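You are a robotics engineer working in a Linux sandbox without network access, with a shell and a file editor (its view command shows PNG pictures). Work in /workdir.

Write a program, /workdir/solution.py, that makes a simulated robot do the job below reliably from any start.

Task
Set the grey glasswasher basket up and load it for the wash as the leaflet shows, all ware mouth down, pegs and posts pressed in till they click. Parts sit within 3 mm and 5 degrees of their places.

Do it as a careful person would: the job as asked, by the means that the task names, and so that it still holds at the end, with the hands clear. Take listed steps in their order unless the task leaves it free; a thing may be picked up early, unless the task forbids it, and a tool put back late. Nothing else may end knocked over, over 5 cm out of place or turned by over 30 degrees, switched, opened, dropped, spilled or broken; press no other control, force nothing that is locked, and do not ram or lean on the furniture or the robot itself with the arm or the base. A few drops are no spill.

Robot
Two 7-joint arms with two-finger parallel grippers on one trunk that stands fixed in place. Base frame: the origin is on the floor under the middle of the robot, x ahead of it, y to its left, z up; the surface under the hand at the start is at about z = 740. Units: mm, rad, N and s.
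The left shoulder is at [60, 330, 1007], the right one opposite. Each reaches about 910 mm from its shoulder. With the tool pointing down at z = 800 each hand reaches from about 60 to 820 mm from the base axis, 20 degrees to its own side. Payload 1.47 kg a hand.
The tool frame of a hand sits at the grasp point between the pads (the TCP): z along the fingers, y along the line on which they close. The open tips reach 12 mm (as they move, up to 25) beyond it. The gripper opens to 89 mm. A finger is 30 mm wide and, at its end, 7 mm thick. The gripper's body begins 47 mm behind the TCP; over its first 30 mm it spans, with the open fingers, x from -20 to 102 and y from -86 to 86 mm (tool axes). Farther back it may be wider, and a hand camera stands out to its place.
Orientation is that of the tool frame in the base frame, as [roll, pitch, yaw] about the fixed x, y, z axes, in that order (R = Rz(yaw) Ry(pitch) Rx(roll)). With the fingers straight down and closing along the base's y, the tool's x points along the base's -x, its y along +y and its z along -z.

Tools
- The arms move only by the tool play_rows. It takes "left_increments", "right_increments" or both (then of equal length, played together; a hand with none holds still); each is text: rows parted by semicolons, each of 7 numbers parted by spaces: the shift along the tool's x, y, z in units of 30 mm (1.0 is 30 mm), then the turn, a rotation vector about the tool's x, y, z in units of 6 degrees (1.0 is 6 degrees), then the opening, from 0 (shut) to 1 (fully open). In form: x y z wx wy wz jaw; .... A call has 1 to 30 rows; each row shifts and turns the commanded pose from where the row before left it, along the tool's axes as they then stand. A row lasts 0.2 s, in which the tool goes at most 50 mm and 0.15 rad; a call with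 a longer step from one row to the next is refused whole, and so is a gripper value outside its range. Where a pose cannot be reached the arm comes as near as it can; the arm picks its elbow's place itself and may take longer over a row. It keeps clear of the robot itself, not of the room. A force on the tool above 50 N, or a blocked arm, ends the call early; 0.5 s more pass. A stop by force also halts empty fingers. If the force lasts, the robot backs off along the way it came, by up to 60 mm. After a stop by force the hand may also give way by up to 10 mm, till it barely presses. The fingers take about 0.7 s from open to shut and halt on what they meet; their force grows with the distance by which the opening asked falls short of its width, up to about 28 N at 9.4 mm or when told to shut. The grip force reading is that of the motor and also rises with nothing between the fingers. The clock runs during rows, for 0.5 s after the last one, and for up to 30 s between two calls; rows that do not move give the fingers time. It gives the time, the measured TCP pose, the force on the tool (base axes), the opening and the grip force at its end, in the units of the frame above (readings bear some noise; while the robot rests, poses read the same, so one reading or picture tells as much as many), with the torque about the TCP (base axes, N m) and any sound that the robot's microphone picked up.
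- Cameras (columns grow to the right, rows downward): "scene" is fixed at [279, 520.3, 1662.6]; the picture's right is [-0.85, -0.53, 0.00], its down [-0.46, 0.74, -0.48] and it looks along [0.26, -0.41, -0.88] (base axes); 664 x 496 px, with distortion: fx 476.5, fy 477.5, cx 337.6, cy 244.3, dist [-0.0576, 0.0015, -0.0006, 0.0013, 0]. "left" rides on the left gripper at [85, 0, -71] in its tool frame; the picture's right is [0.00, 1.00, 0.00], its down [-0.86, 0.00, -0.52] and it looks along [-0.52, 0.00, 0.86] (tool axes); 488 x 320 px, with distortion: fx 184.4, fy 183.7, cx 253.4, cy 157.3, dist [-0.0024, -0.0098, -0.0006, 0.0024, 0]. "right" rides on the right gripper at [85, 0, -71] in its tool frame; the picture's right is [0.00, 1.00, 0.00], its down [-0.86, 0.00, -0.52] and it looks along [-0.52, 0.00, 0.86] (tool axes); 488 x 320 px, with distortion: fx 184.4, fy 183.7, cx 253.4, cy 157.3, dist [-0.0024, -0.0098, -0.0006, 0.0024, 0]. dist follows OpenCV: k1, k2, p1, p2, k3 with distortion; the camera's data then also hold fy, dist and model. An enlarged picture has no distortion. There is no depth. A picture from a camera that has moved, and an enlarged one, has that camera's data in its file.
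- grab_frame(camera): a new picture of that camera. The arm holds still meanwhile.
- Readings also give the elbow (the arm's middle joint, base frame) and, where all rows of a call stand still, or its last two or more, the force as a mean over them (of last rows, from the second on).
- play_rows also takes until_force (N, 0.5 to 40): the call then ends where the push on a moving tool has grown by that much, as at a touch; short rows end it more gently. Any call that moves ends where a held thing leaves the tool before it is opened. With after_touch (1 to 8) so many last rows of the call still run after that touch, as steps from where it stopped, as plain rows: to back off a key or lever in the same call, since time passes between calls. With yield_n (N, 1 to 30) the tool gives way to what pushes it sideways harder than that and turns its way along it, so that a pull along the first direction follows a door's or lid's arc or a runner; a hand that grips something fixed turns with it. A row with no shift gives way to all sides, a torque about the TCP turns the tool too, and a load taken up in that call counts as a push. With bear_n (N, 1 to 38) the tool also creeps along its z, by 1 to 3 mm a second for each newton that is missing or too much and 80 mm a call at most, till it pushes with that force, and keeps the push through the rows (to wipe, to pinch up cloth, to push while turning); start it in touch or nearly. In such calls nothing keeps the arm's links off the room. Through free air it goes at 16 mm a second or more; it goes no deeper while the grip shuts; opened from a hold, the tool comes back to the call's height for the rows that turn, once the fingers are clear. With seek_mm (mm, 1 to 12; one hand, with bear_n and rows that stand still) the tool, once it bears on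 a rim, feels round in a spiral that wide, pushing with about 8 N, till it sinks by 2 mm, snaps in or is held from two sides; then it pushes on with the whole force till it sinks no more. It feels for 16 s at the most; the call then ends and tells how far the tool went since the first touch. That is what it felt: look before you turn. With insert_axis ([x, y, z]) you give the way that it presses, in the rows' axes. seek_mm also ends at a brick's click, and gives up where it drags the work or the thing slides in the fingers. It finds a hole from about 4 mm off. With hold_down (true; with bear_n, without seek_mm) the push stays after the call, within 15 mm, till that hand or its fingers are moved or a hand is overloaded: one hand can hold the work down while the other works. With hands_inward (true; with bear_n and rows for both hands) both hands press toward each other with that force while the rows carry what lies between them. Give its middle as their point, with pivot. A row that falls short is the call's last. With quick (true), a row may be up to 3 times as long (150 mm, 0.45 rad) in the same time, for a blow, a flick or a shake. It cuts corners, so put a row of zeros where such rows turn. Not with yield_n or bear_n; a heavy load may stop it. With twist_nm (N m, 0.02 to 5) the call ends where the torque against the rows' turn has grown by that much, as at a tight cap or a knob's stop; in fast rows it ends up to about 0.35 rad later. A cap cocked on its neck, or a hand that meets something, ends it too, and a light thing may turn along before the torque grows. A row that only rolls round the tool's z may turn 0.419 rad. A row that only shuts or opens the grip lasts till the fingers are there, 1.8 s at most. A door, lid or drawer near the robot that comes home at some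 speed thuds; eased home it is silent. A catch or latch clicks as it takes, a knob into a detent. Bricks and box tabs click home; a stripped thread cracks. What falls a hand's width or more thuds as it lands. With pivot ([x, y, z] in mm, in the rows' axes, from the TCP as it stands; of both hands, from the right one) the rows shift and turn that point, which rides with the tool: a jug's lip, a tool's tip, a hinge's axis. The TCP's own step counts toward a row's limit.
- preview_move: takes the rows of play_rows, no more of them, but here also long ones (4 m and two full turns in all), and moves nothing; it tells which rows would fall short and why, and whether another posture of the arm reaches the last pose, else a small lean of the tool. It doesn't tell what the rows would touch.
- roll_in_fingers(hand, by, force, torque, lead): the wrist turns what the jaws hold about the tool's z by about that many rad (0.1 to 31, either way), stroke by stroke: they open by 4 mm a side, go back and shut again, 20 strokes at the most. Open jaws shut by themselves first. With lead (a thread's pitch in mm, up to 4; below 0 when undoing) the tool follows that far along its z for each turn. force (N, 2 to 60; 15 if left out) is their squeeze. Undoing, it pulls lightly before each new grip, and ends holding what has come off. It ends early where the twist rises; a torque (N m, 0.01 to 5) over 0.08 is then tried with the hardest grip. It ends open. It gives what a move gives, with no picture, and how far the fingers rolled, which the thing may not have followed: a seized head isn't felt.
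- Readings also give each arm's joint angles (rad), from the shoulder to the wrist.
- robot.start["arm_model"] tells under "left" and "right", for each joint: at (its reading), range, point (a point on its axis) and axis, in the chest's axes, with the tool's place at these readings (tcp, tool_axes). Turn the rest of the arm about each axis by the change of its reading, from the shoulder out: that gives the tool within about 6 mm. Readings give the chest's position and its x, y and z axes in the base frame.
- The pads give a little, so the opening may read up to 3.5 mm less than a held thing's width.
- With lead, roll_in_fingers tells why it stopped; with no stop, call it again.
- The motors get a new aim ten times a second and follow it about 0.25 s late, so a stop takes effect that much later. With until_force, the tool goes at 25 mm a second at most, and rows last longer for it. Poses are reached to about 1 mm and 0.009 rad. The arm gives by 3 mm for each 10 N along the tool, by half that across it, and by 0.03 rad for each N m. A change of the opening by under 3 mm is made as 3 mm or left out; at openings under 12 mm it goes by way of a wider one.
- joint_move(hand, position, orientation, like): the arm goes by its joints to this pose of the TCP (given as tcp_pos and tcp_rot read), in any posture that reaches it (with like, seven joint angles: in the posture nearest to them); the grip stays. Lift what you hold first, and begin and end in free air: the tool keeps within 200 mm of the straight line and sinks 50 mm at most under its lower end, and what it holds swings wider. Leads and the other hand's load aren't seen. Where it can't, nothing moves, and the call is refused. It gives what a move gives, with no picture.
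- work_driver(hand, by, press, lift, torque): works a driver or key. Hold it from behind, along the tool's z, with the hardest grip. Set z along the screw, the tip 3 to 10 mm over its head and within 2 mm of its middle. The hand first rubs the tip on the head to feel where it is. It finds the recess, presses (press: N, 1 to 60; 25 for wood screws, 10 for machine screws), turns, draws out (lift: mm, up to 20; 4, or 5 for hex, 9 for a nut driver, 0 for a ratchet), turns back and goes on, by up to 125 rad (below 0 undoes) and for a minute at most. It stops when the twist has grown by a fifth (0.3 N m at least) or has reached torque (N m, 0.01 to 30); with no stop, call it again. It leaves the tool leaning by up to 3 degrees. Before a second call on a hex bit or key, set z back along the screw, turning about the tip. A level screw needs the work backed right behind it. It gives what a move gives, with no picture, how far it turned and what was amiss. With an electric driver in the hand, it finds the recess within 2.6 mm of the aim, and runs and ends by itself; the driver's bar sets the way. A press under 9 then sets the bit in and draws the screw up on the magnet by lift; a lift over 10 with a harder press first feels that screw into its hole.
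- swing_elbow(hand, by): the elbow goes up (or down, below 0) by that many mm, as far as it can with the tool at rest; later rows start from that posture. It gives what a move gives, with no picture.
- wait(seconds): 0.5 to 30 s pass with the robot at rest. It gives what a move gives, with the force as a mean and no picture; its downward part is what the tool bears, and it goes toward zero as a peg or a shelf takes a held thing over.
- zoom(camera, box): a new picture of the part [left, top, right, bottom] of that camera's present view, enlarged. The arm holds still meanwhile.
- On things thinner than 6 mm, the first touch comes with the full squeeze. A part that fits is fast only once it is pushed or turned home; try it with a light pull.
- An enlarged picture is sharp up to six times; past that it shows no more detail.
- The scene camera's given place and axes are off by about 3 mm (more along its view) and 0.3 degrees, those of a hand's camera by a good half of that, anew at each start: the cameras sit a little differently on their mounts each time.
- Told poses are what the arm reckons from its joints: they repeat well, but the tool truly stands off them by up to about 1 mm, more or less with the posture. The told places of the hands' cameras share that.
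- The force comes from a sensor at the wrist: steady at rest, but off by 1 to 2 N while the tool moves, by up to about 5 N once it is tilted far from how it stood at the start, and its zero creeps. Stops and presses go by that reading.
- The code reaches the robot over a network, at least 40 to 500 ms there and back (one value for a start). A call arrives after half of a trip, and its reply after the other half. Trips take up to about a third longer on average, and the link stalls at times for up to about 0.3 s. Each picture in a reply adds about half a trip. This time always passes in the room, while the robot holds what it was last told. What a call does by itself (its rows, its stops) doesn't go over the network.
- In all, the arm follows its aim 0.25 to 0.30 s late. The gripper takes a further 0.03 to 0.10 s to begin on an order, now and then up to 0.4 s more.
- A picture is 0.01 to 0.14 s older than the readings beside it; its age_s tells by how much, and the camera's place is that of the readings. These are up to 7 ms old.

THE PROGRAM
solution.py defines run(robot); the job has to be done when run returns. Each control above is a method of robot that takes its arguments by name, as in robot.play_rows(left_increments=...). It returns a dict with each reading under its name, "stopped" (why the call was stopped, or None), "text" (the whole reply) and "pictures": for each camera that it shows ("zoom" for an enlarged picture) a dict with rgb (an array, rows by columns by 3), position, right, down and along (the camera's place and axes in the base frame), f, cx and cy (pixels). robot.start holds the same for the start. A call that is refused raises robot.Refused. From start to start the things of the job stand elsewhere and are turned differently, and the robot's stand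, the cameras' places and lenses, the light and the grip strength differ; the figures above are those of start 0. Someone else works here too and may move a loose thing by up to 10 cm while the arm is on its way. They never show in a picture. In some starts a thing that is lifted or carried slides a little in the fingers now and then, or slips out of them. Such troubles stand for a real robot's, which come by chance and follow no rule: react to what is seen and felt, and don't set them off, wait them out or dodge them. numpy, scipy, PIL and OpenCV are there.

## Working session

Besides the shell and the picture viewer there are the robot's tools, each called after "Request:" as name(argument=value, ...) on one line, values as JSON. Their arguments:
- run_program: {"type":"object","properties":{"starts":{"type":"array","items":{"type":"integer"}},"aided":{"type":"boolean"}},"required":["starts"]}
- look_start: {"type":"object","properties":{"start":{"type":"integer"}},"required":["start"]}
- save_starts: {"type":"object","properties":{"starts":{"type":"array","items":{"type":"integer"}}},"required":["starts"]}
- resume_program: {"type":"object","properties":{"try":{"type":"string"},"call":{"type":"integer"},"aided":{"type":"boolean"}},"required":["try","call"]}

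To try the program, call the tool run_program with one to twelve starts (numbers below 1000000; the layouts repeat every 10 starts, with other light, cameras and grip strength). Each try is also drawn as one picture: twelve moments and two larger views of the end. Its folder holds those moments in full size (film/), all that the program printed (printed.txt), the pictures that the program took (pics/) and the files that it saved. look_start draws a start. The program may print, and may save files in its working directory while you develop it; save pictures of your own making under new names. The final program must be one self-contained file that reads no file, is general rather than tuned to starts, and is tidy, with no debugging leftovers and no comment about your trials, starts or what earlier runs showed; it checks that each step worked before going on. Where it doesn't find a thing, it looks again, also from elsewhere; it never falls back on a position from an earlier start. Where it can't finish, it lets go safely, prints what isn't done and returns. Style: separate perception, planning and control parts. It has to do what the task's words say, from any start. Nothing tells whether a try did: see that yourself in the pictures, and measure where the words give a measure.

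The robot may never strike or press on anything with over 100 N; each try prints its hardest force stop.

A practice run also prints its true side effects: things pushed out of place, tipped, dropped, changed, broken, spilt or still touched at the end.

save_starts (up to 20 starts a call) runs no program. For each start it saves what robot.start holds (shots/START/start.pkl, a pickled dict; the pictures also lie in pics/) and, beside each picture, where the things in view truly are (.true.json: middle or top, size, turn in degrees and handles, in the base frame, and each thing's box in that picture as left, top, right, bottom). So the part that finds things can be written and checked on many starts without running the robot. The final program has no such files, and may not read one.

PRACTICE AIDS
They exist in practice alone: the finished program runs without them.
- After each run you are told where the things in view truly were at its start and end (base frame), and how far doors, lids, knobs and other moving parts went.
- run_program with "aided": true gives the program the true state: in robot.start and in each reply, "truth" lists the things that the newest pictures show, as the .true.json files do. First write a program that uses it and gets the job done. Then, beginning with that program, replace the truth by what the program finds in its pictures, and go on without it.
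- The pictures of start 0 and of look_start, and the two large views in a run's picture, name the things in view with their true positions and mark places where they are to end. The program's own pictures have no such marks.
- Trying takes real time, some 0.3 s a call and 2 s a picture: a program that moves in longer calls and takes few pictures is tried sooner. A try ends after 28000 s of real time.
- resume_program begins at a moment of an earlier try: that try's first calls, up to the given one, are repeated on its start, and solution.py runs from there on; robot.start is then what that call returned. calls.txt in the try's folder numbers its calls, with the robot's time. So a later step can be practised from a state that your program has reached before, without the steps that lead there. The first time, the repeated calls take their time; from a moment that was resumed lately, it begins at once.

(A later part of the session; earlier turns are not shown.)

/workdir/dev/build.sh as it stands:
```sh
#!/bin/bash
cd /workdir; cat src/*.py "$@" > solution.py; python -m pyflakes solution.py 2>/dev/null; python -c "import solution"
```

```bash
cd /workdir; dev/build.sh; grep -n "" runs/025_start45/log.txt | sed -n '/> pick/,$p' | cut -c1-230 | grep -v "register\|^[0-9]*: *File\|\^\^" | sed -n 14,62p
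```

```text
78:[  175 #73]   steady_fit r62 [v31 v32] -> <long divider [ 686.  -175.4  794.3] ax[ 0. -0.  1.] yaw85.3 s0.92>  (3s)
79:[  175 #73]   refit_divider r63 [v31 v32] -> <long divider [ 686.  -175.4  794.3] ax[ 0. -0.  1.] yaw85.3 s0.92>  (2s)
80:[  175 #73]  plan_pick r64 near long divider -> [0.75 <G p[-35.3   0.    4. ] z[ 0.21 -0.   -0.98] w3.0/19.0 c0.49>]  (6s)
81:[  175 #73]  plan_pick r65 near long divider -> [5.99 <G p[70.3  2.3 10.3] z[-0.41 -0.1  -0.91] w3.0/19.0 c4.93>]  (30s)
82:[  175 #73]  > pick <long divider [ 686.  -175.4  794.3] ax[ 0. -0.  1.] yaw85.3 s0.92> [v31 v32] <G p[-35.3   0.    4. ] z[ 0.21 -0.   -0.98] w3.0/19.0 c0.49> right
83:[  191 #76]   fit r66 [v31 v32 v33] -> <long divider [ 686.1 -175.4  794.5] ax[0. 0. 1.] yaw85.3 s0.95>  
84:[  191 #76]   support r67 [v33] -> 1.00  
85:[  198 #79]   feel  right [  0.44   6.21 -29.35] 4 -> 29.96 of 30.0 f4 F=[ 0.  -0.1  0.3] q=[-0.42  0.88  0.74  1.52 -0.43  0.91 -1.12] (2s)
86:[  199 #80]   take  right -> True w=2.9 F=[0.3 0.  0.4] (7s)
87:[  201 #81]   feel  right [ 0.  0. 24.] 4 -> 24.20 of 24.0 f20 F=[-0.1  0.  -0.2] q=[-0.43  0.84  0.75  1.51 -0.41  0.95 -1.13] (3s)
88:[  201 #81]  plan_place r68 near long divider -> [0.15 <T [619.6 114.  797.8] z[-0.    0.21 -0.98] x[0.   0.98 0.21]>]  
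89:[  201 #81]  > seat right near long divider <T [619.6 114.  797.8] z[-0.    0.21 -0.98] x[0.   0.98 0.21]>
92:[  214 #87]   find_in_hand r71 [v34 v35] -> <long divider [620.6 148.1 854.1] ax[0.04 0.01 1.  ] yaw89.8 s0.94>  
95:[  217 #91]   find_in_hand r74 [v36 v37] -> <long divider [620.1 149.3 845. ] ax[-0.01 -0.02  1.  ] yaw90.0 s0.99>  
96:[  222 #92]     ~ play_rows stopped in row 15 (right hand): the force on the tool changed by as much as was asked; the commanded pose now lies on the row's line, as far along as the tool got
97:[  224 #93]     ~ play_rows stopped in row 5 (right hand): the force on the tool changed by as much as was asked; the commanded pose now lies on the row's line, as far along as the tool got
98:[  225 #94]     ~ play_rows stopped in row 4 (right hand): the force on the tool changed by as much as was asked; the commanded pose now lies on the row's line, as far along as the tool got
99:[  225 #94]   feel  right [ -0.    -0.   -53.04] 5 -> 27.60 of 53.0 f5 F=[-0.4 -0.9  1.2] q=[ 0.23  1.03  0.69  1.15 -0.49  0.98 -0.73] (11s)
100:[  228 #96]     ~ play_rows stopped in row 7 (right hand): the force on the tool changed by as much as was asked; the commanded pose now lies on the row's line, as far along as the tool got
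101:[  230 #97]     ~ play_rows stopped in row 4 (right hand): the force on the tool changed by as much as was asked; the commanded pose now lies on the row's line, as far along as the tool got
102:[  230 #97]   feel  right [ -0.    -0.   -27.11] 5 -> 5.70 of 27.1 f5 F=[ 0.3 -0.7  1.5] q=[ 0.23  1.04  0.69  1.14 -0.48  0.97 -0.74] (5s)
103:[  232 #99]     ~ play_rows stopped in row 3 (right hand): the force on the tool changed by as much as was asked; the commanded pose now lies on the row's line, as far along as the tool got
104:[  234 #100]     ~ play_rows stopped in row 4 (right hand): the force on the tool changed by as much as was asked; the commanded pose now lies on the row's line, as far along as the tool got
105:[  234 #100]   feel  right [ -0.    -0.   -23.32] 5 -> 1.50 of 23.3 f5 F=[-0.1  0.2  1. ] q=[ 0.23  1.04  0.68  1.14 -0.48  0.98 -0.74] (4s)
106:[  237 #102]     ~ play_rows stopped in row 8 (right hand): the force on the tool changed by as much as was asked; the commanded pose now lies on the row's line, as far along as the tool got
107:[  239 #103]     ~ play_rows stopped in row 4 (right hand): the force on the tool changed by as much as was asked; the commanded pose now lies on the row's line, as far along as the tool got
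108:[  239 #103]   feel  right [ -0.    -0.   -23.24] 5 -> 7.10 of 23.2 f5 F=[-0.2 -0.9  1.9] q=[ 0.23  1.04  0.68  1.15 -0.48  0.96 -0.74] (5s)
109:[  241 #105]     ~ play_rows stopped in row 4 (right hand): the force on the tool changed by as much as was asked; the commanded pose now lies on the row's line, as far along as the tool got
110:[  243 #106]     ~ play_rows stopped in row 4 (right hand): the force on the tool changed by as much as was asked; the commanded pose now lies on the row's line, as far along as the tool got
111:[  243 #106]   feel  right [ -0.    -0.   -17.48] 5 -> 1.90 of 17.5 f5 F=[0.  0.7 0.4] q=[ 0.24  1.04  0.67  1.14 -0.48  0.96 -0.74] (5s)
112:[  246 #107]   feel  right [ 0.    0.   38.18] 4 -> 38.50 of 38.2 f25 F=[-0.1  0.  -0.2] q=[ 0.24  1.    0.68  1.1  -0.46  1.04 -0.74] (3s)
113:near long divider: it did not go in
114:[  251 #109]  plan_place r75 near long divider -> [2.15 <T [619.7 115.6 798.3] z[ 0.01  0.21 -0.98] x[-0.    0.98  0.21]>]  
115:[  251 #109]  > seat right near long divider <T [619.7 115.6 798.3] z[ 0.01  0.21 -0.98] x[-0.    0.98  0.21]>
118:[  258 #114]   find_in_hand r78 [v38 v39] -> <long divider [619.1 145.1 862.1] ax[-0.01 -0.17  0.98] yaw89.9 s0.82>  (7s)
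119:near long divider: the long divider has shifted in the fingers
120:[  258 #115]  route r79 left <T [518.4 235.4 956.7] z[ 0.42 -0.41 -0.81] x[-0.76  0.33 -0.56]> <T [520. 470. 980.] z[ 0. -0. -1.] x[1. 0. 0.]> 22 (3s)
121:[  268 #116]  plan_place r80 near long divider -> [inf None]  
122:[  268 #116]  plan_handover r81 near long divider -> None  (10s)
123:[  268 #116]  > lay_down right
124:[  268 #116]   plan_lay_down r82 -> None  
125:near long divider: there is no free spot
126:[  268 #116]  plan_place r83 near long divider -> [inf None]  
127:[  268 #116]  plan_handover r84 near long divider -> None  (9s)
128:[  268 #116]  > lay_down right
129:[  268 #116]   plan_lay_down r85 -> None  
130:near long divider: there is no free spot
131:[  268 #116]  plan_place r86 near long divider -> [inf None]  
132:[  268 #116]  plan_handover r87 near long divider -> None  (11s)
```

```bash
cd /workdir && for s in 40 41 42 43 44 46 47 48 49; do echo "== $s"; grep -h "INJECT\|SKIP\|^[a-z].*: " runs/025_start$s/log.txt | grep -v "has slipped" | sed 's/ ax\[.*//; s/truth.*//' | cut -c1-100 | uniq -c; done
```

```text
== 40
      1 [  830 #397]   INJECT <red beaker [624.2  99.5 812.4]
      1 [ 1303 #639]   INJECT <amber glass [478.4 219.4 842.6]
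      1 [ 1535 #755]   INJECT <post [ 705.9 -164.9  872.6]
      1 [ 1816 #870]   INJECT <post [667.8 -18.6 793.1]
      1 far right post: the post is not in its place
      1 [ 2236 #1028]   INJECT <post [438.9 222.1 812.2]
== 41
      1 [  741 #339]   INJECT <orange peg [484.9 124.1 833.3]
      1 orange peg: the orange peg is not in its place
      2 orange peg: the orange peg lies where it can't be taken
      1 [ 1036 #430]  SKIP orange peg lost 
      1 right red beaker: the left hand did not get there
      1 [ 1118 #450]  INJECT <red beaker [540.9 327.8 887.9]
      9 right red beaker: the left hand did not get there
      1 [ 1250 #488]  SKIP right red beaker stuck 
      1 [ 1320 #522]   INJECT <red beaker [616.8  84.1 843.3]
      1 left red beaker: the red beaker is not in its place
      4 left red beaker: the left hand did not get there
      1 left red beaker: the basket is not where it was
      1 left red beaker: the left hand did not get there
      1 [ 1637 #662]  SKIP left red beaker stuck 
      1 [ 1704 #684]   INJECT <green glass [568.  -44.2 843.9]
      1 middle green glass: the left hand did not get there
      1 [ 1930 #798]  INJECT <green glass [542.8 168.6 843.4]
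      1 [ 2054 #861]  SKIP middle green glass lost 
      1 [ 2162 #914]  SKIP left green glass lost 
      1 right amber glass: the basket is not where it was
      1 middle amber glass: the amber glass has shifted in the fingers
      8 middle amber glass: the basket is not where it was
      1 middle amber glass: the amber glass can't be made out in the hand
      1 middle amber glass: it did not go in
      1 [ 2687 #1196]  SKIP middle amber glass stuck 
      1 [ 2692 #1198]   INJECT <amber glass [520.8  66.9 951.7]
      1 left amber glass: the basket is not where it was
      1 left amber glass: the amber glass is no longer where it was
      1 [ 3062 #1375]   INJECT <post [428.1 -82.1 861.9]
      1 near left post: joint_move was refused: it found no way there; nothing moved
      1 [ 3440 #1536]   INJECT <post [ 539.3 -131.5  872.6]
      1 [ 3677 #1623]   INJECT <post [ 592.8 -197.2  922.7]
== 42
      1 [  506 #221]   INJECT <red peg [ 562.4 -289.6  859.8]
      1 [  726 #316]   INJECT <green peg [554.4  75.5 834.4]
      1 green peg: the green peg is not in its place
      1 green peg: the green peg lies where it can't be taken
      1 [ 1160 #467]  SKIP green peg lost 
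      1 [ 1263 #506]   INJECT <orange peg [ 657.9 -302.9  827.4]
      1 [ 1480 #626]   INJECT <red beaker [626.8 -47.2 804.2]
      1 [ 1863 #828]   INJECT <amber glass [520.8 219.5 835.3]
      1 [ 2080 #942]   INJECT <post [ 617.  -117.7  872.2]
      1 [ 2313 #1034]   INJECT <post [ 621.3 -218.2  877. ]
== 43
      1 [  683 #333]   INJECT <green peg [448.6 -73.4 857.1]
      1 [  910 #423]  SKIP green peg lost 
      1 [ 1085 #491]   INJECT <red beaker [637.7  -9.2 844. ]
      1 [ 1227 #550]   INJECT <red beaker [674.2   5.  843.9]
      1 middle red beaker: the red beaker is not in its place
      1 [ 1346 #621]  SKIP middle red beaker lost 
      1 [ 1522 #697]   INJECT <red beaker [674.6  73.3 800.4]
      1 left red beaker: the red beaker is not in its place
      6 left red beaker: the basket is not where it was
      1 [ 1897 #927]  SKIP left red beaker stuck 
      1 middle green glass: the green glass is no longer where it was
      1 left green glass: the left hand did not get there
      1 left green glass: the green glass has shifted in the fingers
      1 left green glass: the left hand did not get there
      1 left green glass: the basket is not where it was
      1 left green glass: the green glass has shifted in the fingers
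      1 left green glass: the left hand did not get there
      1 left green glass: the green glass has shifted in the fingers
      2 left green glass: the left hand did not get there
      1 [ 2374 #1141]  SKIP left green glass stuck 
      1 [ 2876 #1401]   INJECT <post [428.9 105.4 826.2]
== 44
      1 [  518 #256]   INJECT <green peg [ 562.2 -156.4  876.1]
      1 [  793 #389]   INJECT <orange peg [531.6 127.  791.4]
      1 orange peg: the orange peg is not in its place
      1 right red beaker: the red beaker is no longer where it was
      1 [ 1682 #813]   INJECT <amber glass [578.7 278.9 846. ]
      1 [ 1999 #964]   INJECT <post [ 639.7 -455.1  848.5]
== 46
      9 red peg: the red peg lies where it can't be taken
      1 [ 2692 #903]  SKIP red peg stuck 
      1 [ 2919 #998]   INJECT <orange peg [433.6 173.4 809.3]
      1 orange peg: the orange peg is not in its place
      1 [ 3250 #1122]   INJECT <red beaker [450.4 194.9 843.6]
      1 [ 3502 #1260]  SKIP left red beaker lost 
      1 [ 3729 #1369]   INJECT <amber glass [550.4 331.6 843.9]
      1 [ 3847 #1427]   INJECT <amber glass [433.   50.2 804.4]
      1 left amber glass: the amber glass did not come between the fingers
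== 47
      1 [  565 #237]   INJECT <green peg [ 635.  -222.1  889.2]
      1 [ 1284 #521]   INJECT <green glass [639.9 133.7 845.3]
      1 [ 1931 #803]   INJECT <post [ 527.5 -335.9  832.2]
== 48
      1 [  449 #210]   INJECT <red peg [445.6  71.5 856. ]
      1 [  888 #369]  SKIP red peg lost 
      1 [  954 #384]   INJECT <green peg [ 493.3 -198.9  860.6]
      1 [ 1360 #544]  SKIP orange peg lost 
      1 middle red beaker: the red beaker is no longer where it was
      1 [ 1711 #691]   INJECT <green glass [585.8 150.9 842.7]
      1 [ 2703 #1148]   INJECT <post [ 421.  -105.2  860.5]
      1 [ 3107 #1294]  SKIP near right post lost 
== 49
      1 [  401 #191]   INJECT <red peg [ 710.9 -156.3  854.6]
      1 [ 1000 #465]   INJECT <red beaker [632.1 106.  844.2]
      1 middle amber glass: the amber glass is no longer where it was
      1 [ 1452 #708]   INJECT <amber glass [470.2 314.  818.6]
      1 [ 1688 #826]   INJECT <post [366.4 -26.9 832.5]
```

```bash
cd /workdir && ls && wc -l src/*.py && ls runs | tail -25 && ls dev
```

```text
dev
pics
runs
shots
solution.py
src
src_016
src_019
src_021
src_023
start0
tmp
   195 src/10_geometry.py
   217 src/20_things.py
   675 src/30_perception.py
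   130 src/40_kinematics.py
   621 src/50_planning.py
   247 src/60_control.py
   510 src/65_skills.py
   158 src/70_job.py
  2753 total
023_start65
023_start66
023_start67
023_start68
023_start69
024_start40
024_start41
024_start42
024_start43
024_start44
024_start45
024_start46
024_start47
024_start48
024_start49
025_start40
025_start41
025_start42
025_start43
025_start44
025_start45
025_start46
025_start47
025_start48
025_start49
build.sh
ctx.py
dbg.py
e1.py
e2.py
e3.py
e4.py
e5.py
e6.py
e7.py
ed.py
exlib.py
fitdev.py
i1.py
i2.py
inj.py
kin0.py
kinlib.py
lim.py
meas.py
off.py
posts.py
replay.py
show.sh
why.py
x1.py
```

```bash
cd /workdir && cat src/70_job.py
```

```text
# =============================================================================
# The job
# =============================================================================

class Job:
    """Fills the leaflet's places one by one, and sets right what goes wrong on the way."""

    def __init__(self, robot):
        self.rig, self.scene = Rig(robot), Scene()
        self.scout = Scout(self.rig, self.scene)
        self.handler = Handler(self.rig, self.scene, self.scout)

    @property
    def carrier(self):
        return next((arm for arm in self.rig.arms if arm.held), None)

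    def persist(self, what, step, done=None, tries=24):
        """Repeat a step till it is done, or else till it goes through; tells whether that came about."""
        trouble = None
        while tries > 0:
            try:
                if trouble:
                    self.recover(trouble)
                trouble = None
                if done and done():
                    return True
                step()
                if not done:
                    return True
            except Trouble as raised:
                print(f"{what}: {raised}")
                trouble = raised
            tries -= 8 if isinstance(trouble, Lost) else 1
        return bool(done and done())

    def recover(self, trouble):
        self.part_arms(all_the_way=isinstance(trouble, Blocked))
        if isinstance(trouble, Astray) and trouble.thing.kind is BASKET:
            if not self.scout.check_basket():
                self.scout.find_basket()
        elif isinstance(trouble, Astray):
            place = self.scene.place_under(trouble.thing) if isinstance(trouble, Slipped) else None
            if place:
                place.thing = Thing(place.kind, place.pose)
            else:
                self.scout.look_round(trouble.thing)

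    def part_arms(self, all_the_way=True):
        """Get the arms to their rests, whichever is free to go first; or else only one of them."""
        arms = sorted(self.rig.arms, key=lambda arm: (bool(arm.held), -arm.pose[2, 3]))
        for attempt, arm in enumerate(arms * 3):
            if not all_the_way and any(arm.parked for arm in arms):
                return
            try:
                self.scout.park(arm)
            except Blocked:
                if attempt:
                    away = unit((arm.pose - self.rig.other(arm).pose)[:3, 3] * (1, 1, 0))
                    arm.feel(40 * away + 40 * Z, 8, 5)

    def get_ready(self):
        for arm in self.rig.arms:
            arm.change_posture(arm.rest)
        self.scout.find_basket()
        self.scout.survey(WARE)
        self.scout.survey(DIVIDERS + PEGS + [POST])

    def advance(self, place):
        """Take the next step that brings a thing to this place."""
        arm = self.carrier
        if arm is None:
            return self.handler.mend(place) if place.thing else self.fetch(place)
        if arm.held.kind is place.kind and not place.thing and not arm.grasp.rough:
            _, tool = plan_place(arm.chain, self.scene, place, arm.grasp)
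            if tool is not None:
                return self.handler.seat(arm, place, tool)
            plan = plan_handover(arm.chain, self.rig.other(arm).chain, self.scene, place, arm.grasp)
            if plan is not None:
                return self.handler.hand_over(arm, *plan)
        return self.handler.lay_down(arm)

    def fetch(self, place):
        """Pick up a thing for the place, or else a neighbour that bars the way to it."""
        scene = self.scene
        thing, views = self.scout.locate(place.kind)
        _, grasp, arm = self.handler.best_pick(scene, thing, place)
        if grasp is not None:
            return self.handler.pick(thing, views, grasp, arm)
        scene.misses.append(thing.middle)
        for other in sorted(scene.loose, key=lambda other: np.linalg.norm(other.middle - thing.middle))[1:3]:
            if other.kind.stem and self.handler.best_pick(scene.variant([other]), thing, place)[1] is not None:
                return self.shift(other)
        raise Trouble(f"the {thing.kind.name} lies where it can't be taken")

    def shift(self, hint):
        """Move a peg or post to a free spot."""
        place = self.scene.next_place(hint.kind)
        thing = None
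        if place and not self.carrier:
            thing, views = self.scout.inspect(hint)
        if thing:
            _, grasp, arm = self.handler.best_pick(self.scene, thing, place)
            if grasp is None:
                raise Trouble(f"the {thing.kind.name} lies where it can't be taken")
            self.handler.pick(thing, views, grasp, arm)
        if self.carrier:
            self.handler.lay_down(self.carrier)

    def hemmed_in_posts(self):
        """The posts that would be hard to reach once the ware and the other posts stand in the basket."""
        scene, finished = self.scene, self.scene.variant(finished=True)
        return [thing for thing in scene.loose
                if thing.kind is POST and thing.score > 0.55 and clearance(thing.middle, [scene.inside]) < 130
                and self.handler.best_pick(finished, thing, finished.places[-1])[0] > DETOUR_COST]

    def review(self):
        """Measure all the ware once more, since later steps may have shifted it."""
        views = self.handler.registered(self.scout.basket_views())
        for place in self.scene.places:
            if place.kind in WARE:
                self.handler.measure(place, views)

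    def fill(self, kinds):
        """Go through the places of these kinds in their order; tells whether all of them got done."""
        return all(self.persist(place.name, lambda: self.advance(place), lambda: place.done)
                   for place in self.scene.places if place.kind in kinds)

    def check_ware(self, leeway):
        """Set right any ware that is off by more than the leeway; tells whether all of it now sits well."""
        for place in self.scene.places:
            place.leeway = max(place.leeway, leeway)
        self.persist("looking over the ware", self.review, tries=3)
        return self.fill(WARE)

    def work(self):
        """Take the leaflet's steps, each only once the one before is done."""
        if not self.fill(DIVIDERS + PEGS):
            return
        for post in self.hemmed_in_posts():
            self.persist("making room", lambda: self.shift(post), tries=3)
        if self.fill(WARE) and self.check_ware(2.2) and self.fill([POST]):
            self.check_ware(MOST_LEEWAY)

    def finish(self):
        self.persist("letting go", lambda: self.handler.lay_down(self.carrier), lambda: not self.carrier, 5)
        self.persist("parking", self.part_arms, lambda: all(arm.parked for arm in self.rig.arms), 3)
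        for place in self.scene.places:
            if not place.done:
                print(f"not done: the {place.name}")

    def run(self):
        if self.persist("looking over the table", self.get_ready, tries=3):
            self.work()
        self.finish()


def run(robot):
    Job(robot).run()
```

```bash
cd /workdir && cat src/65_skills.py
```

```text
# =============================================================================
# Control: looking and moving about the table
# =============================================================================

PARTS_SIDE = [(-130, 40), (-130, -180), (-130, -400), (130, -400), (170, -180), (170, 40)]
WARE_SIDE = [(60, 200), (60, 360), (-110, 360), (-110, 200)]


def from_direction(wanted, weight=2.0):
    """The cost of a line of sight that should be this one."""
    return lambda direction: weight * angle_between(direction, wanted) ** 2


def across(views, target, angle=45 * DEG):
    """The cost of a line of sight that should cross those of the given views, and come from above."""
    def cost(direction):
        crossing = sum((angle_between(direction, target - view.eye) - angle) ** 2 for view in views)
        return 4 * crossing + 0.7 * angle_between(direction, -Z) ** 2
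    return cost


def around(point, reach):
    return np.add(point[0], (-reach, reach)), np.add(point[1], (-reach, reach))


class Scout:
    """Moves the arms about the table and keeps the scene up to date."""

    def __init__(self, rig, scene):
        self.rig, self.scene = rig, scene

    def other_arm(self, arm):
        """The solids of the other arm and of what it holds."""
        other = self.rig.other(arm)
        return other.solids + (other.load.solids if other.held else [])

    def route(self, arm, goal):
        router = Router(arm.chain, arm.joints, arm.opening, arm.held, self.scene.solids(), self.other_arm(arm))
        poses = router.plan(arm.aim, goal, self.scene.table)
        return poses if poses and (self.rig.other(arm).parked or not arm.would_meet_itself(poses)) else None

    def travel(self, arm, goal):
        poses = self.route(arm, goal)
        if poses is None:
            raise Blocked(f"there is no free way for the {arm.side} hand")
        arm.follow(poses)

    def park(self, arm):
        """Bring an arm to its rest, and into its usual posture if it has strayed from that."""
        if not arm.parked:
            self.travel(arm, arm.rest)
        shoulder, elbow, forearm = arm.joints[[0, 2, 4]]
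        if not arm.held and not (abs(shoulder) < 1 and -0.45 < elbow < 1.1 and abs(forearm) < 1):
            arm.change_posture(arm.rest)

    def spread(self, arm):
        """Open a hand fully, after lifting it if it has no room for that."""
        if room(arm.pose, FULL_OPENING, self.scene.solids(), 22) < 22:
            self.travel(arm, within_reach(arm.chain, shifted(arm.aim, Z * 70)))
        arm.set_jaw(FULL_OPENING)

    def free_arm(self, point):
        """The empty hand that is nearer to the point."""
        return min(self.rig.arms, key=lambda arm: (bool(arm.held), np.linalg.norm(arm.chain.shoulder - point)))

    def go_to_view(self, arm, points, distance, direction_cost, without=None, keep_clear=()):
        """Bring a hand's camera to where it sees the points; tells whether that could be done."""
        screens = [solid for solid in self.scene.solids(without)[1:] + self.rig.other(arm).solids
                   if solid.distance(points).min() < distance]
        barred = []
        while len(barred) < 4:
            pose = plan_view(arm.chain, arm.pose, arm.opening, self.scene.solids(), [*self.other_arm(arm), *keep_clear],
                             points, distance, direction_cost, screens, barred)
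            if pose is None:
                break
            poses = self.route(arm, pose)
            if poses:
                arm.follow(poses)
                return True
            barred.append(pose)
        return False

    def close_views(self, points, margin, distance, without=None, count=2):
        """Enlarged views of the points from different sides, and from new ones after each miss there."""
        arm, misses = self.free_arm(points.mean(0)), self.scene.misses_at(points.mean(0))
        first = turn(Z * 2.1 * misses) @ (0.5 if misses else 0.3, 0, -1)
        self.park(self.rig.other(arm))
        self.spread(arm)
        views = []
        for _ in range(count):
            cost = across(views, points.mean(0)) if views else from_direction(first)
            if self.go_to_view(arm, points, distance, cost, without):
                arm.calibrate()
                views.append(arm.look(points, margin))
        if not views:
            raise Trouble("no view could be had")
        return views

    def sweep(self, spots):
        """Whole pictures from high over the given spots of the table."""
        views = []
        for spot in spots:
            arm = self.free_arm(spot)
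            self.park(self.rig.other(arm))
            self.spread(arm)
            if self.go_to_view(arm, spot[None], 340, from_direction(-Z, 4)):
                arm.calibrate()
                views.append(arm.look())
        return views

    # --- The basket ---

    def find_basket(self):
        """Find the basket with no guess but the table's height."""
        for spot in ((580, 50), (560, 250), (560, -150), (700, 50)):
            views = self.sweep([np.array([*spot, TABLE_GUESS])])
            if views:
                basket = match_marks(BASKET, views, np.add(spot[0], (-170, 170)), np.add(spot[1], (-250, 250)),
                                     TABLE_GUESS + BASKET_HEIGHT + np.arange(-24, 25, 8), np.arange(-30, 31, 2) * DEG)
                if self.measure_basket(basket, views, 0.45) and self.check_basket():
                    return
        raise Trouble("the basket is not to be seen")

    def basket_views(self):
        return self.close_views(carry(self.scene.basket.pose, BASKET.marks[0][::20]), 20, 290)

    def check_basket(self):
        """Measure the basket from close by; tells whether it is about where it was thought to be."""
        return self.measure_basket(self.scene.basket, self.basket_views(), 0.6)

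    def measure_basket(self, basket, views, least_score):
        for reaches in ((9, 7, 5, 4), (3, 2, 1.2, 0.8)):
            load = [place.thing.at(basket.pose) for place in self.scene.places if place.thing]
            basket = fit(basket, views, LEVEL, reaches=reaches, blockers=solids_of(load + self.scene.loose))
        if basket.score > least_score:
            self.scene.basket = basket
        return basket.score > least_score

    # --- Loose things ---

    def survey(self, kinds, attempt=0):
        """Look over the table for these kinds; later attempts look farther afield and from elsewhere."""
        scene = self.scene
        own_side, other_side = (WARE_SIDE, PARTS_SIDE) if kinds[0] in WARE else (PARTS_SIDE, WARE_SIDE)
        offsets = np.add(own_side + other_side * (attempt > 0), [(0, 0), (-45, 60), (45, -60)][attempt % 3])
        views = self.sweep([scene.basket.pose[:3, 3] + (x, y, -BASKET_HEIGHT) for x, y in offsets])
        area = scene.span((-250, 340), (-560, 560) if attempt else (130, 520) if kinds[0] in WARE else (-560, 135))
        if not scene.fixtures and own_side is PARTS_SIDE:
            scene.fixtures = find_leaflet(views, *scene.span((130, 400), (-450, 350)), scene.table)
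            scene.fixtures += find_canisters(views, *scene.span((-100, 300), (-680, -460)), scene.table)
        self.note(kinds, views, *area, anyhow=attempt > 0)

    def look_round(self, thing):
        """Look for a thing near where it was last known to be."""
        scene = self.scene
        scene.forget([thing])
        spot = np.array([*thing.middle[:2], scene.table + 30])
        reach = 190 if thing.kind in DIVIDERS else 135
        views = self.close_views(spot[None], reach + 15, 300, count=3)
        self.note([thing.kind], views, *around(spot, reach), anyhow=True)

    def note(self, kinds, views, xs, ys, anyhow):
        """Replace what is known of these kinds in an area by what the views show."""
        scene = self.scene
        former = [thing for thing in scene.loose if thing.kind in kinds
                  and xs[0] < thing.middle[0] < xs[1] and ys[0] < thing.middle[1] < ys[1]]
        scene.forget([thing for thing in former if not (thing.kind in DIVIDERS and thing.upright and thing.score > SURE
                                                        and support(thing, views, scene.solids(thing)[1:]) > GLIMPSED)])
        for kind in kinds:
            if scene.missing(kind):
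                dividers = [thing for thing in scene.loose if thing.kind in DIVIDERS]
                if kind.stem and dividers and scene.holder is None:
                    scene.holder = holder_under(dividers, views, scene.table)
                scene.loose += self.search(kind, views, xs, ys, anyhow)
        large = [thing for thing in scene.loose if not thing.kind.stem]
        for thing in large:
            if thing.kind in kinds:
                screens = scene.solids(thing)[1:] + solids_of(other for other in large if other is not thing)
                thing.score = max(thing.score, support(thing, views, screens))

    def search(self, kind, views, xs, ys, anyhow=False):
        """Things of a kind in an area, as they are wont to lie, or else anyhow."""
        scene, table = self.scene, self.scene.table
        others = scene.placed + [thing for thing in scene.loose if not thing.kind.stem and thing.score > SURE]
        blockers = solids_of(others + [scene.basket]) + (scene.holder.solids[1:] if scene.holder else [])
        if kind in DIVIDERS:
            found = find_dividers(kind, views, xs, ys, table + HOLDER_HEIGHT + DIVIDER_HEIGHT)
            found = [thing for thing in found if clearance(thing.middle, [scene.inside]) > 0]
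            if anyhow:
                sure = [thing for thing in found if thing.score > PLAIN]
                found += find_fallen_dividers(kind, views, xs, ys, (table + 2, table + 130), blockers + solids_of(sure),
                                              solids_of(others + sure) + scene.fixtures)
            twins = solids_of(thing for thing in others if thing.kind is kind)
            found = without_overlaps(thing for thing in found if clearance(thing.middle, twins) > 13)
            return found[:scene.missing(kind)]
        tries = (16 if kind is POST else 5) + 3 * scene.missing(kind)
        taken = blockers + scene.fixtures
        if kind in WARE:
            found = find_round(kind, views, xs, ys, [table + TRAY_HEIGHT + kind.height / 2], Z[None], UPRIGHT, tries,
                               blockers, taken + [scene.inside])
        else:
            heights = table + np.r_[kind.radius + np.array([0, 7, 15]), [50] * (kind is POST)]
            found = find_round(kind, views, xs, ys, heights, LYING_OR_STANDING, LOOSE, tries, blockers,
                               taken + [scene.inside])
            found = [best_of([thing, refit_spigot(thing, views, blockers)]) if 0.5 < thing.score < 0.9 else thing
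                     for thing in found]
        if anyhow:
            heights = table + np.arange(0.9 * kind.radius, 2 * kind.radius + 85, 0.6 * kind.radius)
            found += find_round(kind, views, xs, ys, heights, ANY_DIRECTION, LOOSE, tries, blockers,
                                taken + solids_of(thing for thing in found if thing.score > PLAIN))
        if kind is POST:
            for thing in found:
                thing.score *= min(1.0, darker_share(thing, views, blockers) / 0.8)
        return without_overlaps(filter(scene.admits, found))

    def inspect(self, hint):
        """Look closely at a thing; returns it as it is now, or None if it is not there, and the views."""
        scene, kind = self.scene, hint.kind
        views = self.close_views(hint.skin(25), 50 if kind.stem else 15, 200 if kind.stem else 250, hint)
        scene.forget([hint])
        if kind.stem:
            self.note_neighbours(hint, views)
        frame, reaches = hint.pose[:3, :3], (7, 5, 3, 2, 1.2, 0.8)
        blockers = [solid for solid in scene.solids()[1:] if solid.distance(hint.middle) > 0]
        if kind.stem:
            seen = refit_spigot(fit(hint, views, LOOSE, frame, reaches, blockers), views, blockers)
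            seen = laid_flat(seen, views, scene.floor_under(seen.middle), blockers)
        else:
            freedom = (20, 20, 1, 0.002, 0.002, 0.2) if hint.upright else LOOSE
            seen = refit_divider(steady_fit(hint, views, freedom, LOOSE, frame, reaches, blockers), views, blockers)
            seen = right_way_up(seen, views, blockers) if kind in DIVIDERS and not seen.upright else seen
        if proven(seen) and (kind in DIVIDERS or scene.admits(seen)):
            scene.loose.append(seen)
        rivals = [thing for thing in scene.loose
                  if thing.kind is kind and np.linalg.norm(thing.middle - hint.middle) < 18 and proven(thing)]
        best = best_of(rivals)
        scene.forget([thing for thing in rivals if thing is not best])
        return best, views

    def note_neighbours(self, hint, views):
        """Measure the holder and the small parts that the views show whole."""
        scene = self.scene

        def in_sight(thing):
            return min(view.sees(thing.corners).mean() for view in views) > 0.7

        near = [thing for thing in scene.loose if thing.kind.stem and in_sight(thing)]
        if scene.holder and clearance(hint.middle, scene.holder.solids[1:]) < 45:
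            scene.holder = fit(scene.holder, views, (1.5, 1.5, 0.1, 1e-4, 1e-4, 0.005), reaches=(3, 2, 1.2, 0.8),
                               blockers=solids_of(near + [hint]))
        found = [thing for kind in PEGS + [POST] if scene.missing(kind)
                 for thing in self.search(kind, views, *around(hint.middle, 60)) if proven(thing) and in_sight(thing)]
        scene.forget([thing for thing in scene.loose if thing.kind.stem and (
            thing in near and thing.score < PLAIN or clearance(thing.middle, solids_of(found)) < 0)])
        scene.loose += found

    def locate(self, kind):
        """A loose thing of this kind, seen from close by, and the views that show it."""
        scene = self.scene
        for attempt in range(4):
            for _ in range(8):
                hint = max((thing for thing in scene.loose if thing.kind is kind), key=scene.promise, default=None)
                if hint is None or scene.promise(hint) < (0.6, 0.5, 0.3, -np.inf)[attempt]:
                    break
                thing, views = self.inspect(hint)
                if thing:
                    return thing, views
                scene.misses.append(hint.middle)
                if hint.score > (PLAIN if kind.stem else SURE):
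                    self.look_round(hint)
            if attempt < 3:
                self.survey([kind], attempt)
        raise Lost(f"no {kind.name} is to be found")


# =============================================================================
# Control: handling things
# =============================================================================

class Handler:
    """Picks things up, passes them between the hands and seats them."""

    def __init__(self, rig, scene, scout):
        self.rig, self.scene, self.scout = rig, scene, scout

    @contextmanager
    def venture(self, tool):
        """Remembers the tool pose if the step goes wrong, so that another is tried next."""
        try:
            yield
        except Trouble:
            self.scene.failed_tools.append(tool)
            raise

    def take(self, arm, thing, tool, grasp):
        """Feel the way in to a grasp and close the hand; tells whether the thing is between the fingers."""
        arm.settle(backed(tool, 30))
        if arm.feel(30 * tool[:3, 2], 4) > 27:
            arm.set_jaw(0)
            if max(0 if grasp.rough else grasp.width - 5, EMPTY_GRIP) < arm.opening < grasp.width + 2.5:
                arm.held = Thing(thing.kind, inverse(arm.pose) @ thing.pose, 0 if grasp.rough else thing.score)
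                return True
            arm.set_jaw(grasp.opening)
        arm.move(backed(tool, APPROACH))
        return False

    def best_pick(self, scene, thing, place):
        """The cost, the grasp and the arm for picking a thing up; the grasp is None if there is no way."""
        plans = [(*plan_pick(arm.chain, self.rig.other(arm).chain, scene, thing, place), arm) for arm in self.rig.arms]
        return min(plans, key=lambda plan: plan[0])

    def grab(self, thing, views, grasp, arm, solids):
        """Go to a thing among the given solids, see that it is still there, and close the hand on it."""
        self.scout.park(self.rig.other(arm))
        arm.set_jaw(grasp.opening)
        with self.venture(thing.pose @ grasp.tool):
            self.scout.travel(arm, backed(thing.pose @ grasp.tool, APPROACH))
            view = arm.look(thing.corners, 8)
            freedom = (2, 2, 2, 0.03, 0.03, 0.03) if thing.kind.stem else (2, 2, 0.5, 0.002, 0.002, 0.01)
            seen = fit(thing, views + [view], freedom, reaches=(2.5, 1.5, 1), blockers=solids[1:])
            if support(seen, [view], solids[1:]) < GLIMPSED:
                raise Astray("is no longer where it was", thing)
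            if not self.take(arm, seen, seen.pose @ grasp.tool, grasp):
                raise Astray("did not come between the fingers", thing)

    def pick(self, thing, views, grasp, arm):
        self.grab(thing, views, grasp, arm, self.scene.solids(thing))
        self.scene.forget([thing])
        if thing.upright and clearance(thing.middle, [self.scene.inside]) > 0:
            self.scene.vacated.append(arm.load)
        arm.feel(Z * 24, 20, 4)

    def check_load(self, arm, views):
        """Measure how the thing sits in the fingers."""
        load = find_in_hand(arm.load, arm.pose, views, self.scene.solids()[1:])
        if load is None:
            arm.check_grip()
            raise Trouble(f"the {arm.held.kind.name} can't be made out in the hand")
        arm.held = load.at(inverse(arm.pose))

    def hand_over(self, giver, pose, grasp):
        taker, kind = self.rig.other(giver), giver.held.kind
        self.scout.park(taker)
        with self.venture(pose @ grasp.tool):
            self.scout.travel(giver, pose @ giver.grasp.tool)
            taker.set_jaw(grasp.opening)
            self.scout.travel(taker, backed(pose @ grasp.tool, APPROACH))
            self.check_load(giver, [arm.look(giver.load.corners, 12) for arm in (giver, taker)])
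            tool = nearest_twin(giver.load, pose) @ grasp.tool
            if least_gap(carry(tool, finger_points(round(grasp.width))), giver.solids, 3) < 0:
                raise Trouble(f"the {kind.name} has shifted in the fingers")
            if not self.take(taker, giver.load, tool, grasp):
                raise Trouble(f"the {kind.name} could not be taken over")
        giver.held = None
        giver.set_jaw(max(giver.opening, 2 * kind.radius if kind.stem else 0) + 12)
        giver.move(backed(giver.aim, APPROACH))
        self.check_load(taker, [arm.look(taker.load.corners, 12) for arm in (giver, taker)])
        self.scout.park(giver)

    def lay_down(self, arm):
        """Put the held thing on a free spot."""
        tool = plan_lay_down(arm.chain, self.scene, arm.load, arm.grasp)
        if tool is None:
            raise Trouble("there is no free spot")
        self.scout.park(self.rig.other(arm))
        with self.venture(tool):
            self.scout.travel(arm, shifted(tool, Z * 25))
        arm.settle(shifted(tool, Z * 20))
        arm.feel(-Z * 27, 3)
        self.scene.loose.append(Thing(arm.held.kind, arm.load.pose, 1.0))
        self.let_go(arm)

    def let_go(self, arm):
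        arm.held = None
        arm.set_jaw(arm.opening + 10)
        arm.move(within_reach(arm.chain, shifted(arm.aim, Z * APPROACH)))

    # --- At the basket ---

    def registered(self, views, load=()):
        """The views, made to agree with the basket as far as they show it; one at least has to."""
        scene = self.scene
        if not sum(register(view, scene.basket, solids_of([*scene.placed, *load])) for view in views):
            raise Astray("is not where it was", scene.basket)
        return views

    def height_left(self, arm, place):
        return arm.load.pose[2, 3] - self.scene.seat(place)[2, 3]

    def seating_tool(self, arm, place):
        """The tool pose that puts the held thing on its seat."""
        return nearest_twin(Thing(place.kind, self.scene.seat(place)), arm.load.pose) @ arm.grasp.tool

    def hover(self, arm, place, tool):
        """Hold the thing over its seat, clear of the basket's load; returns the arms that can watch it."""
        scout, watcher = self.scout, self.rig.other(arm)
        seated = arm.held.at(tool)
        rise = max(place.entry + 20, self.scene.skyline + 10 - seated.corners[:, 2].min())
        scout.park(watcher)
        scout.travel(arm, within_reach(arm.chain, shifted(tool, Z * rise)))
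        watcher.set_jaw(FULL_OPENING)
        watching = scout.go_to_view(watcher, seated.skin(25) + Z * (place.entry + 14), 200 if place.kind.stem else 280,
                                    side_view(seated, tool), keep_clear=arm.solids_at(tool))
        return [arm, watcher] if watching else [arm]

    def line_up(self, arm, place, lookers):
        """Measure the held thing against the basket, and bring it close over its seat."""
        mouth = self.scene.seat(place)[:3, 3] + Z * place.entry / 2
        for _ in range(4):
            points = np.vstack([arm.load.corners, mouth])
            self.check_load(arm, self.registered([looker.look(points, 22) for looker in lookers], [arm.load]))
            tool = self.seating_tool(arm, place)
            if pose_gap(tool, arm.pose)[1] > 0.12 or room(tool, arm.opening, self.scene.solids(place), 2) < -1:
                raise Trouble(f"the {place.kind.name} has shifted in the fingers")
            aside = np.abs(arm.held.at(tool).corners - arm.load.corners)[:, :2].max()
            if aside < 0.8 and self.height_left(arm, place) < place.entry + 22:
                break
            arm.settle(shifted(tool, Z * (place.entry + 8)))

    def lower(self, arm, place, short_by):
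        """Lower the thing by feel, trying a little to each side where it catches; tells whether it got down."""
        for aside in (0 * X, 1.3 * X, -2.6 * X, 1.3 * (X + Y), -2.6 * Y):
            if aside.any():
                arm.play([shifted(arm.aim, arm.load.pose[:3, :3] @ aside + Z * 2.5)])
            arm.feel(-Z * (self.height_left(arm, place) - short_by), 5)
            if self.height_left(arm, place) < max(short_by, 0) + 2:
                return True
        return False

    def insert(self, arm, place):
        """Bring the lined-up thing down on its seat; tells whether it went in."""
        if place.kind in DIVIDERS:
            return self.lower(arm, place, -2)
        if place.kind in WARE:
            if not self.lower(arm, place, 3):
                return False
            arm.settle(self.seating_tool(arm, place))
            return True
        arm.feel(-Z * (self.height_left(arm, place) + 3), 5)
        if self.height_left(arm, place) < place.entry + 2:
            arm.press(self.height_left(arm, place) + 1.5, 30)
        return self.height_left(arm, place) < place.entry - 4

    def seat(self, arm, place, tool):
        """Put the held thing in its place, and measure how it sits."""
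        scene, clicks = self.scene, self.rig.clicks
        with self.venture(tool):
            lookers = self.hover(arm, place, tool)
            self.line_up(arm, place, lookers)
            if not self.insert(arm, place):
                arm.feel(Z * (place.entry + 10 - self.height_left(arm, place)), 25, 4)
                raise Trouble("it did not go in")
        seated = arm.load
        place.thing = Thing(place.kind, inverse(scene.basket.pose) @ seated.pose)
        place.clicked = bool(place.kind.stem) and self.rig.clicks > clicks
        self.let_go(arm)
        self.measure(place, self.registered([looker.look(seated.corners, 22) for looker in lookers]))
        self.scout.park(self.rig.other(arm))

    def mend(self, place):
        """Look again at a thing that sits badly; press it home, or lift it out for another try."""
        scene = self.scene
        views = self.scout.close_views(place.thing.at(scene.basket.pose).corners, 45, 230, place, count=3)
        self.measure(place, self.registered(views))
        if place.done:
            return
        seated, thing = place.thing, place.thing.at(scene.basket.pose)
        place.thing, place.tries, place.leeway = None, place.tries + 1, min(place.leeway + 0.3, MOST_LEEWAY)
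        if thing.score < GLIMPSED:
            raise Astray("is not in its place", thing)
        _, grasp, arm = self.best_pick(scene, thing, place)
        place.thing = seated
        if grasp is None:
            raise Trouble("it sits badly and can't be taken out")
        if place.kind.stem and place.tries % 3 and np.linalg.norm((seated.pose - place.pose)[:2, 3]) < 2.5:
            return self.press_home(arm, place, (thing.pose @ grasp.tool)[:3, :3])
        self.grab(thing, views, grasp, arm, scene.solids(place))
        place.thing = None
        arm.feel(Z * (place.entry + 10), 25, 4)

    def press_home(self, arm, place, axes):
        """Press on the top of a peg or post with the shut fingers."""
        top = carry(self.scene.basket.pose @ place.thing.pose, Z * place.kind.height)
        tool, clicks = make_pose(top + Z * 10 - axes[:, 2] * tip_reach(0), axes), self.rig.clicks
        self.scout.park(self.rig.other(arm))
        arm.set_jaw(0)
        self.scout.travel(arm, shifted(tool, Z * 10))
        arm.settle(tool)
        arm.feel(-Z * 16, 4)
        arm.press(place.entry + 2, 39)
        place.clicked = self.rig.clicks > clicks
        if place.clicked:
            place.thing = Thing(place.kind, place.pose)
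        arm.move(within_reach(arm.chain, shifted(arm.aim, Z * APPROACH)))

    def measure(self, place, views):
        """Measure how a thing sits in the basket."""
        scene, kind = self.scene, place.kind
        thing, blockers = place.thing.at(scene.basket.pose), scene.solids(place)[1:]
        reaches = (6, 4, 3, 2, 1.2, 0.8)
        if kind in WARE:
            standing = Thing(kind, shifted(scene.seat(place), (thing.middle - scene.seat(place)[:3, 3]) * (1, 1, 0)))
            seen = fit_on_floor(standing, views, reaches, blockers)
        else:
            freedom = (5, 5, 5, 0.004, 0.004, 0.1) if kind.stem else (0.2, 3, 0.5, 0.03, 0.005, 0.03)
            seen = fit(thing, views, freedom, thing.pose[:3, :3], reaches, blockers)
            anew = refit_divider(seen, views, blockers) if seen.score < PLAIN else seen
            seen = anew if anew.score > seen.score + CLEARLY else seen
        place.thing = seen.at(inverse(scene.basket.pose))
```

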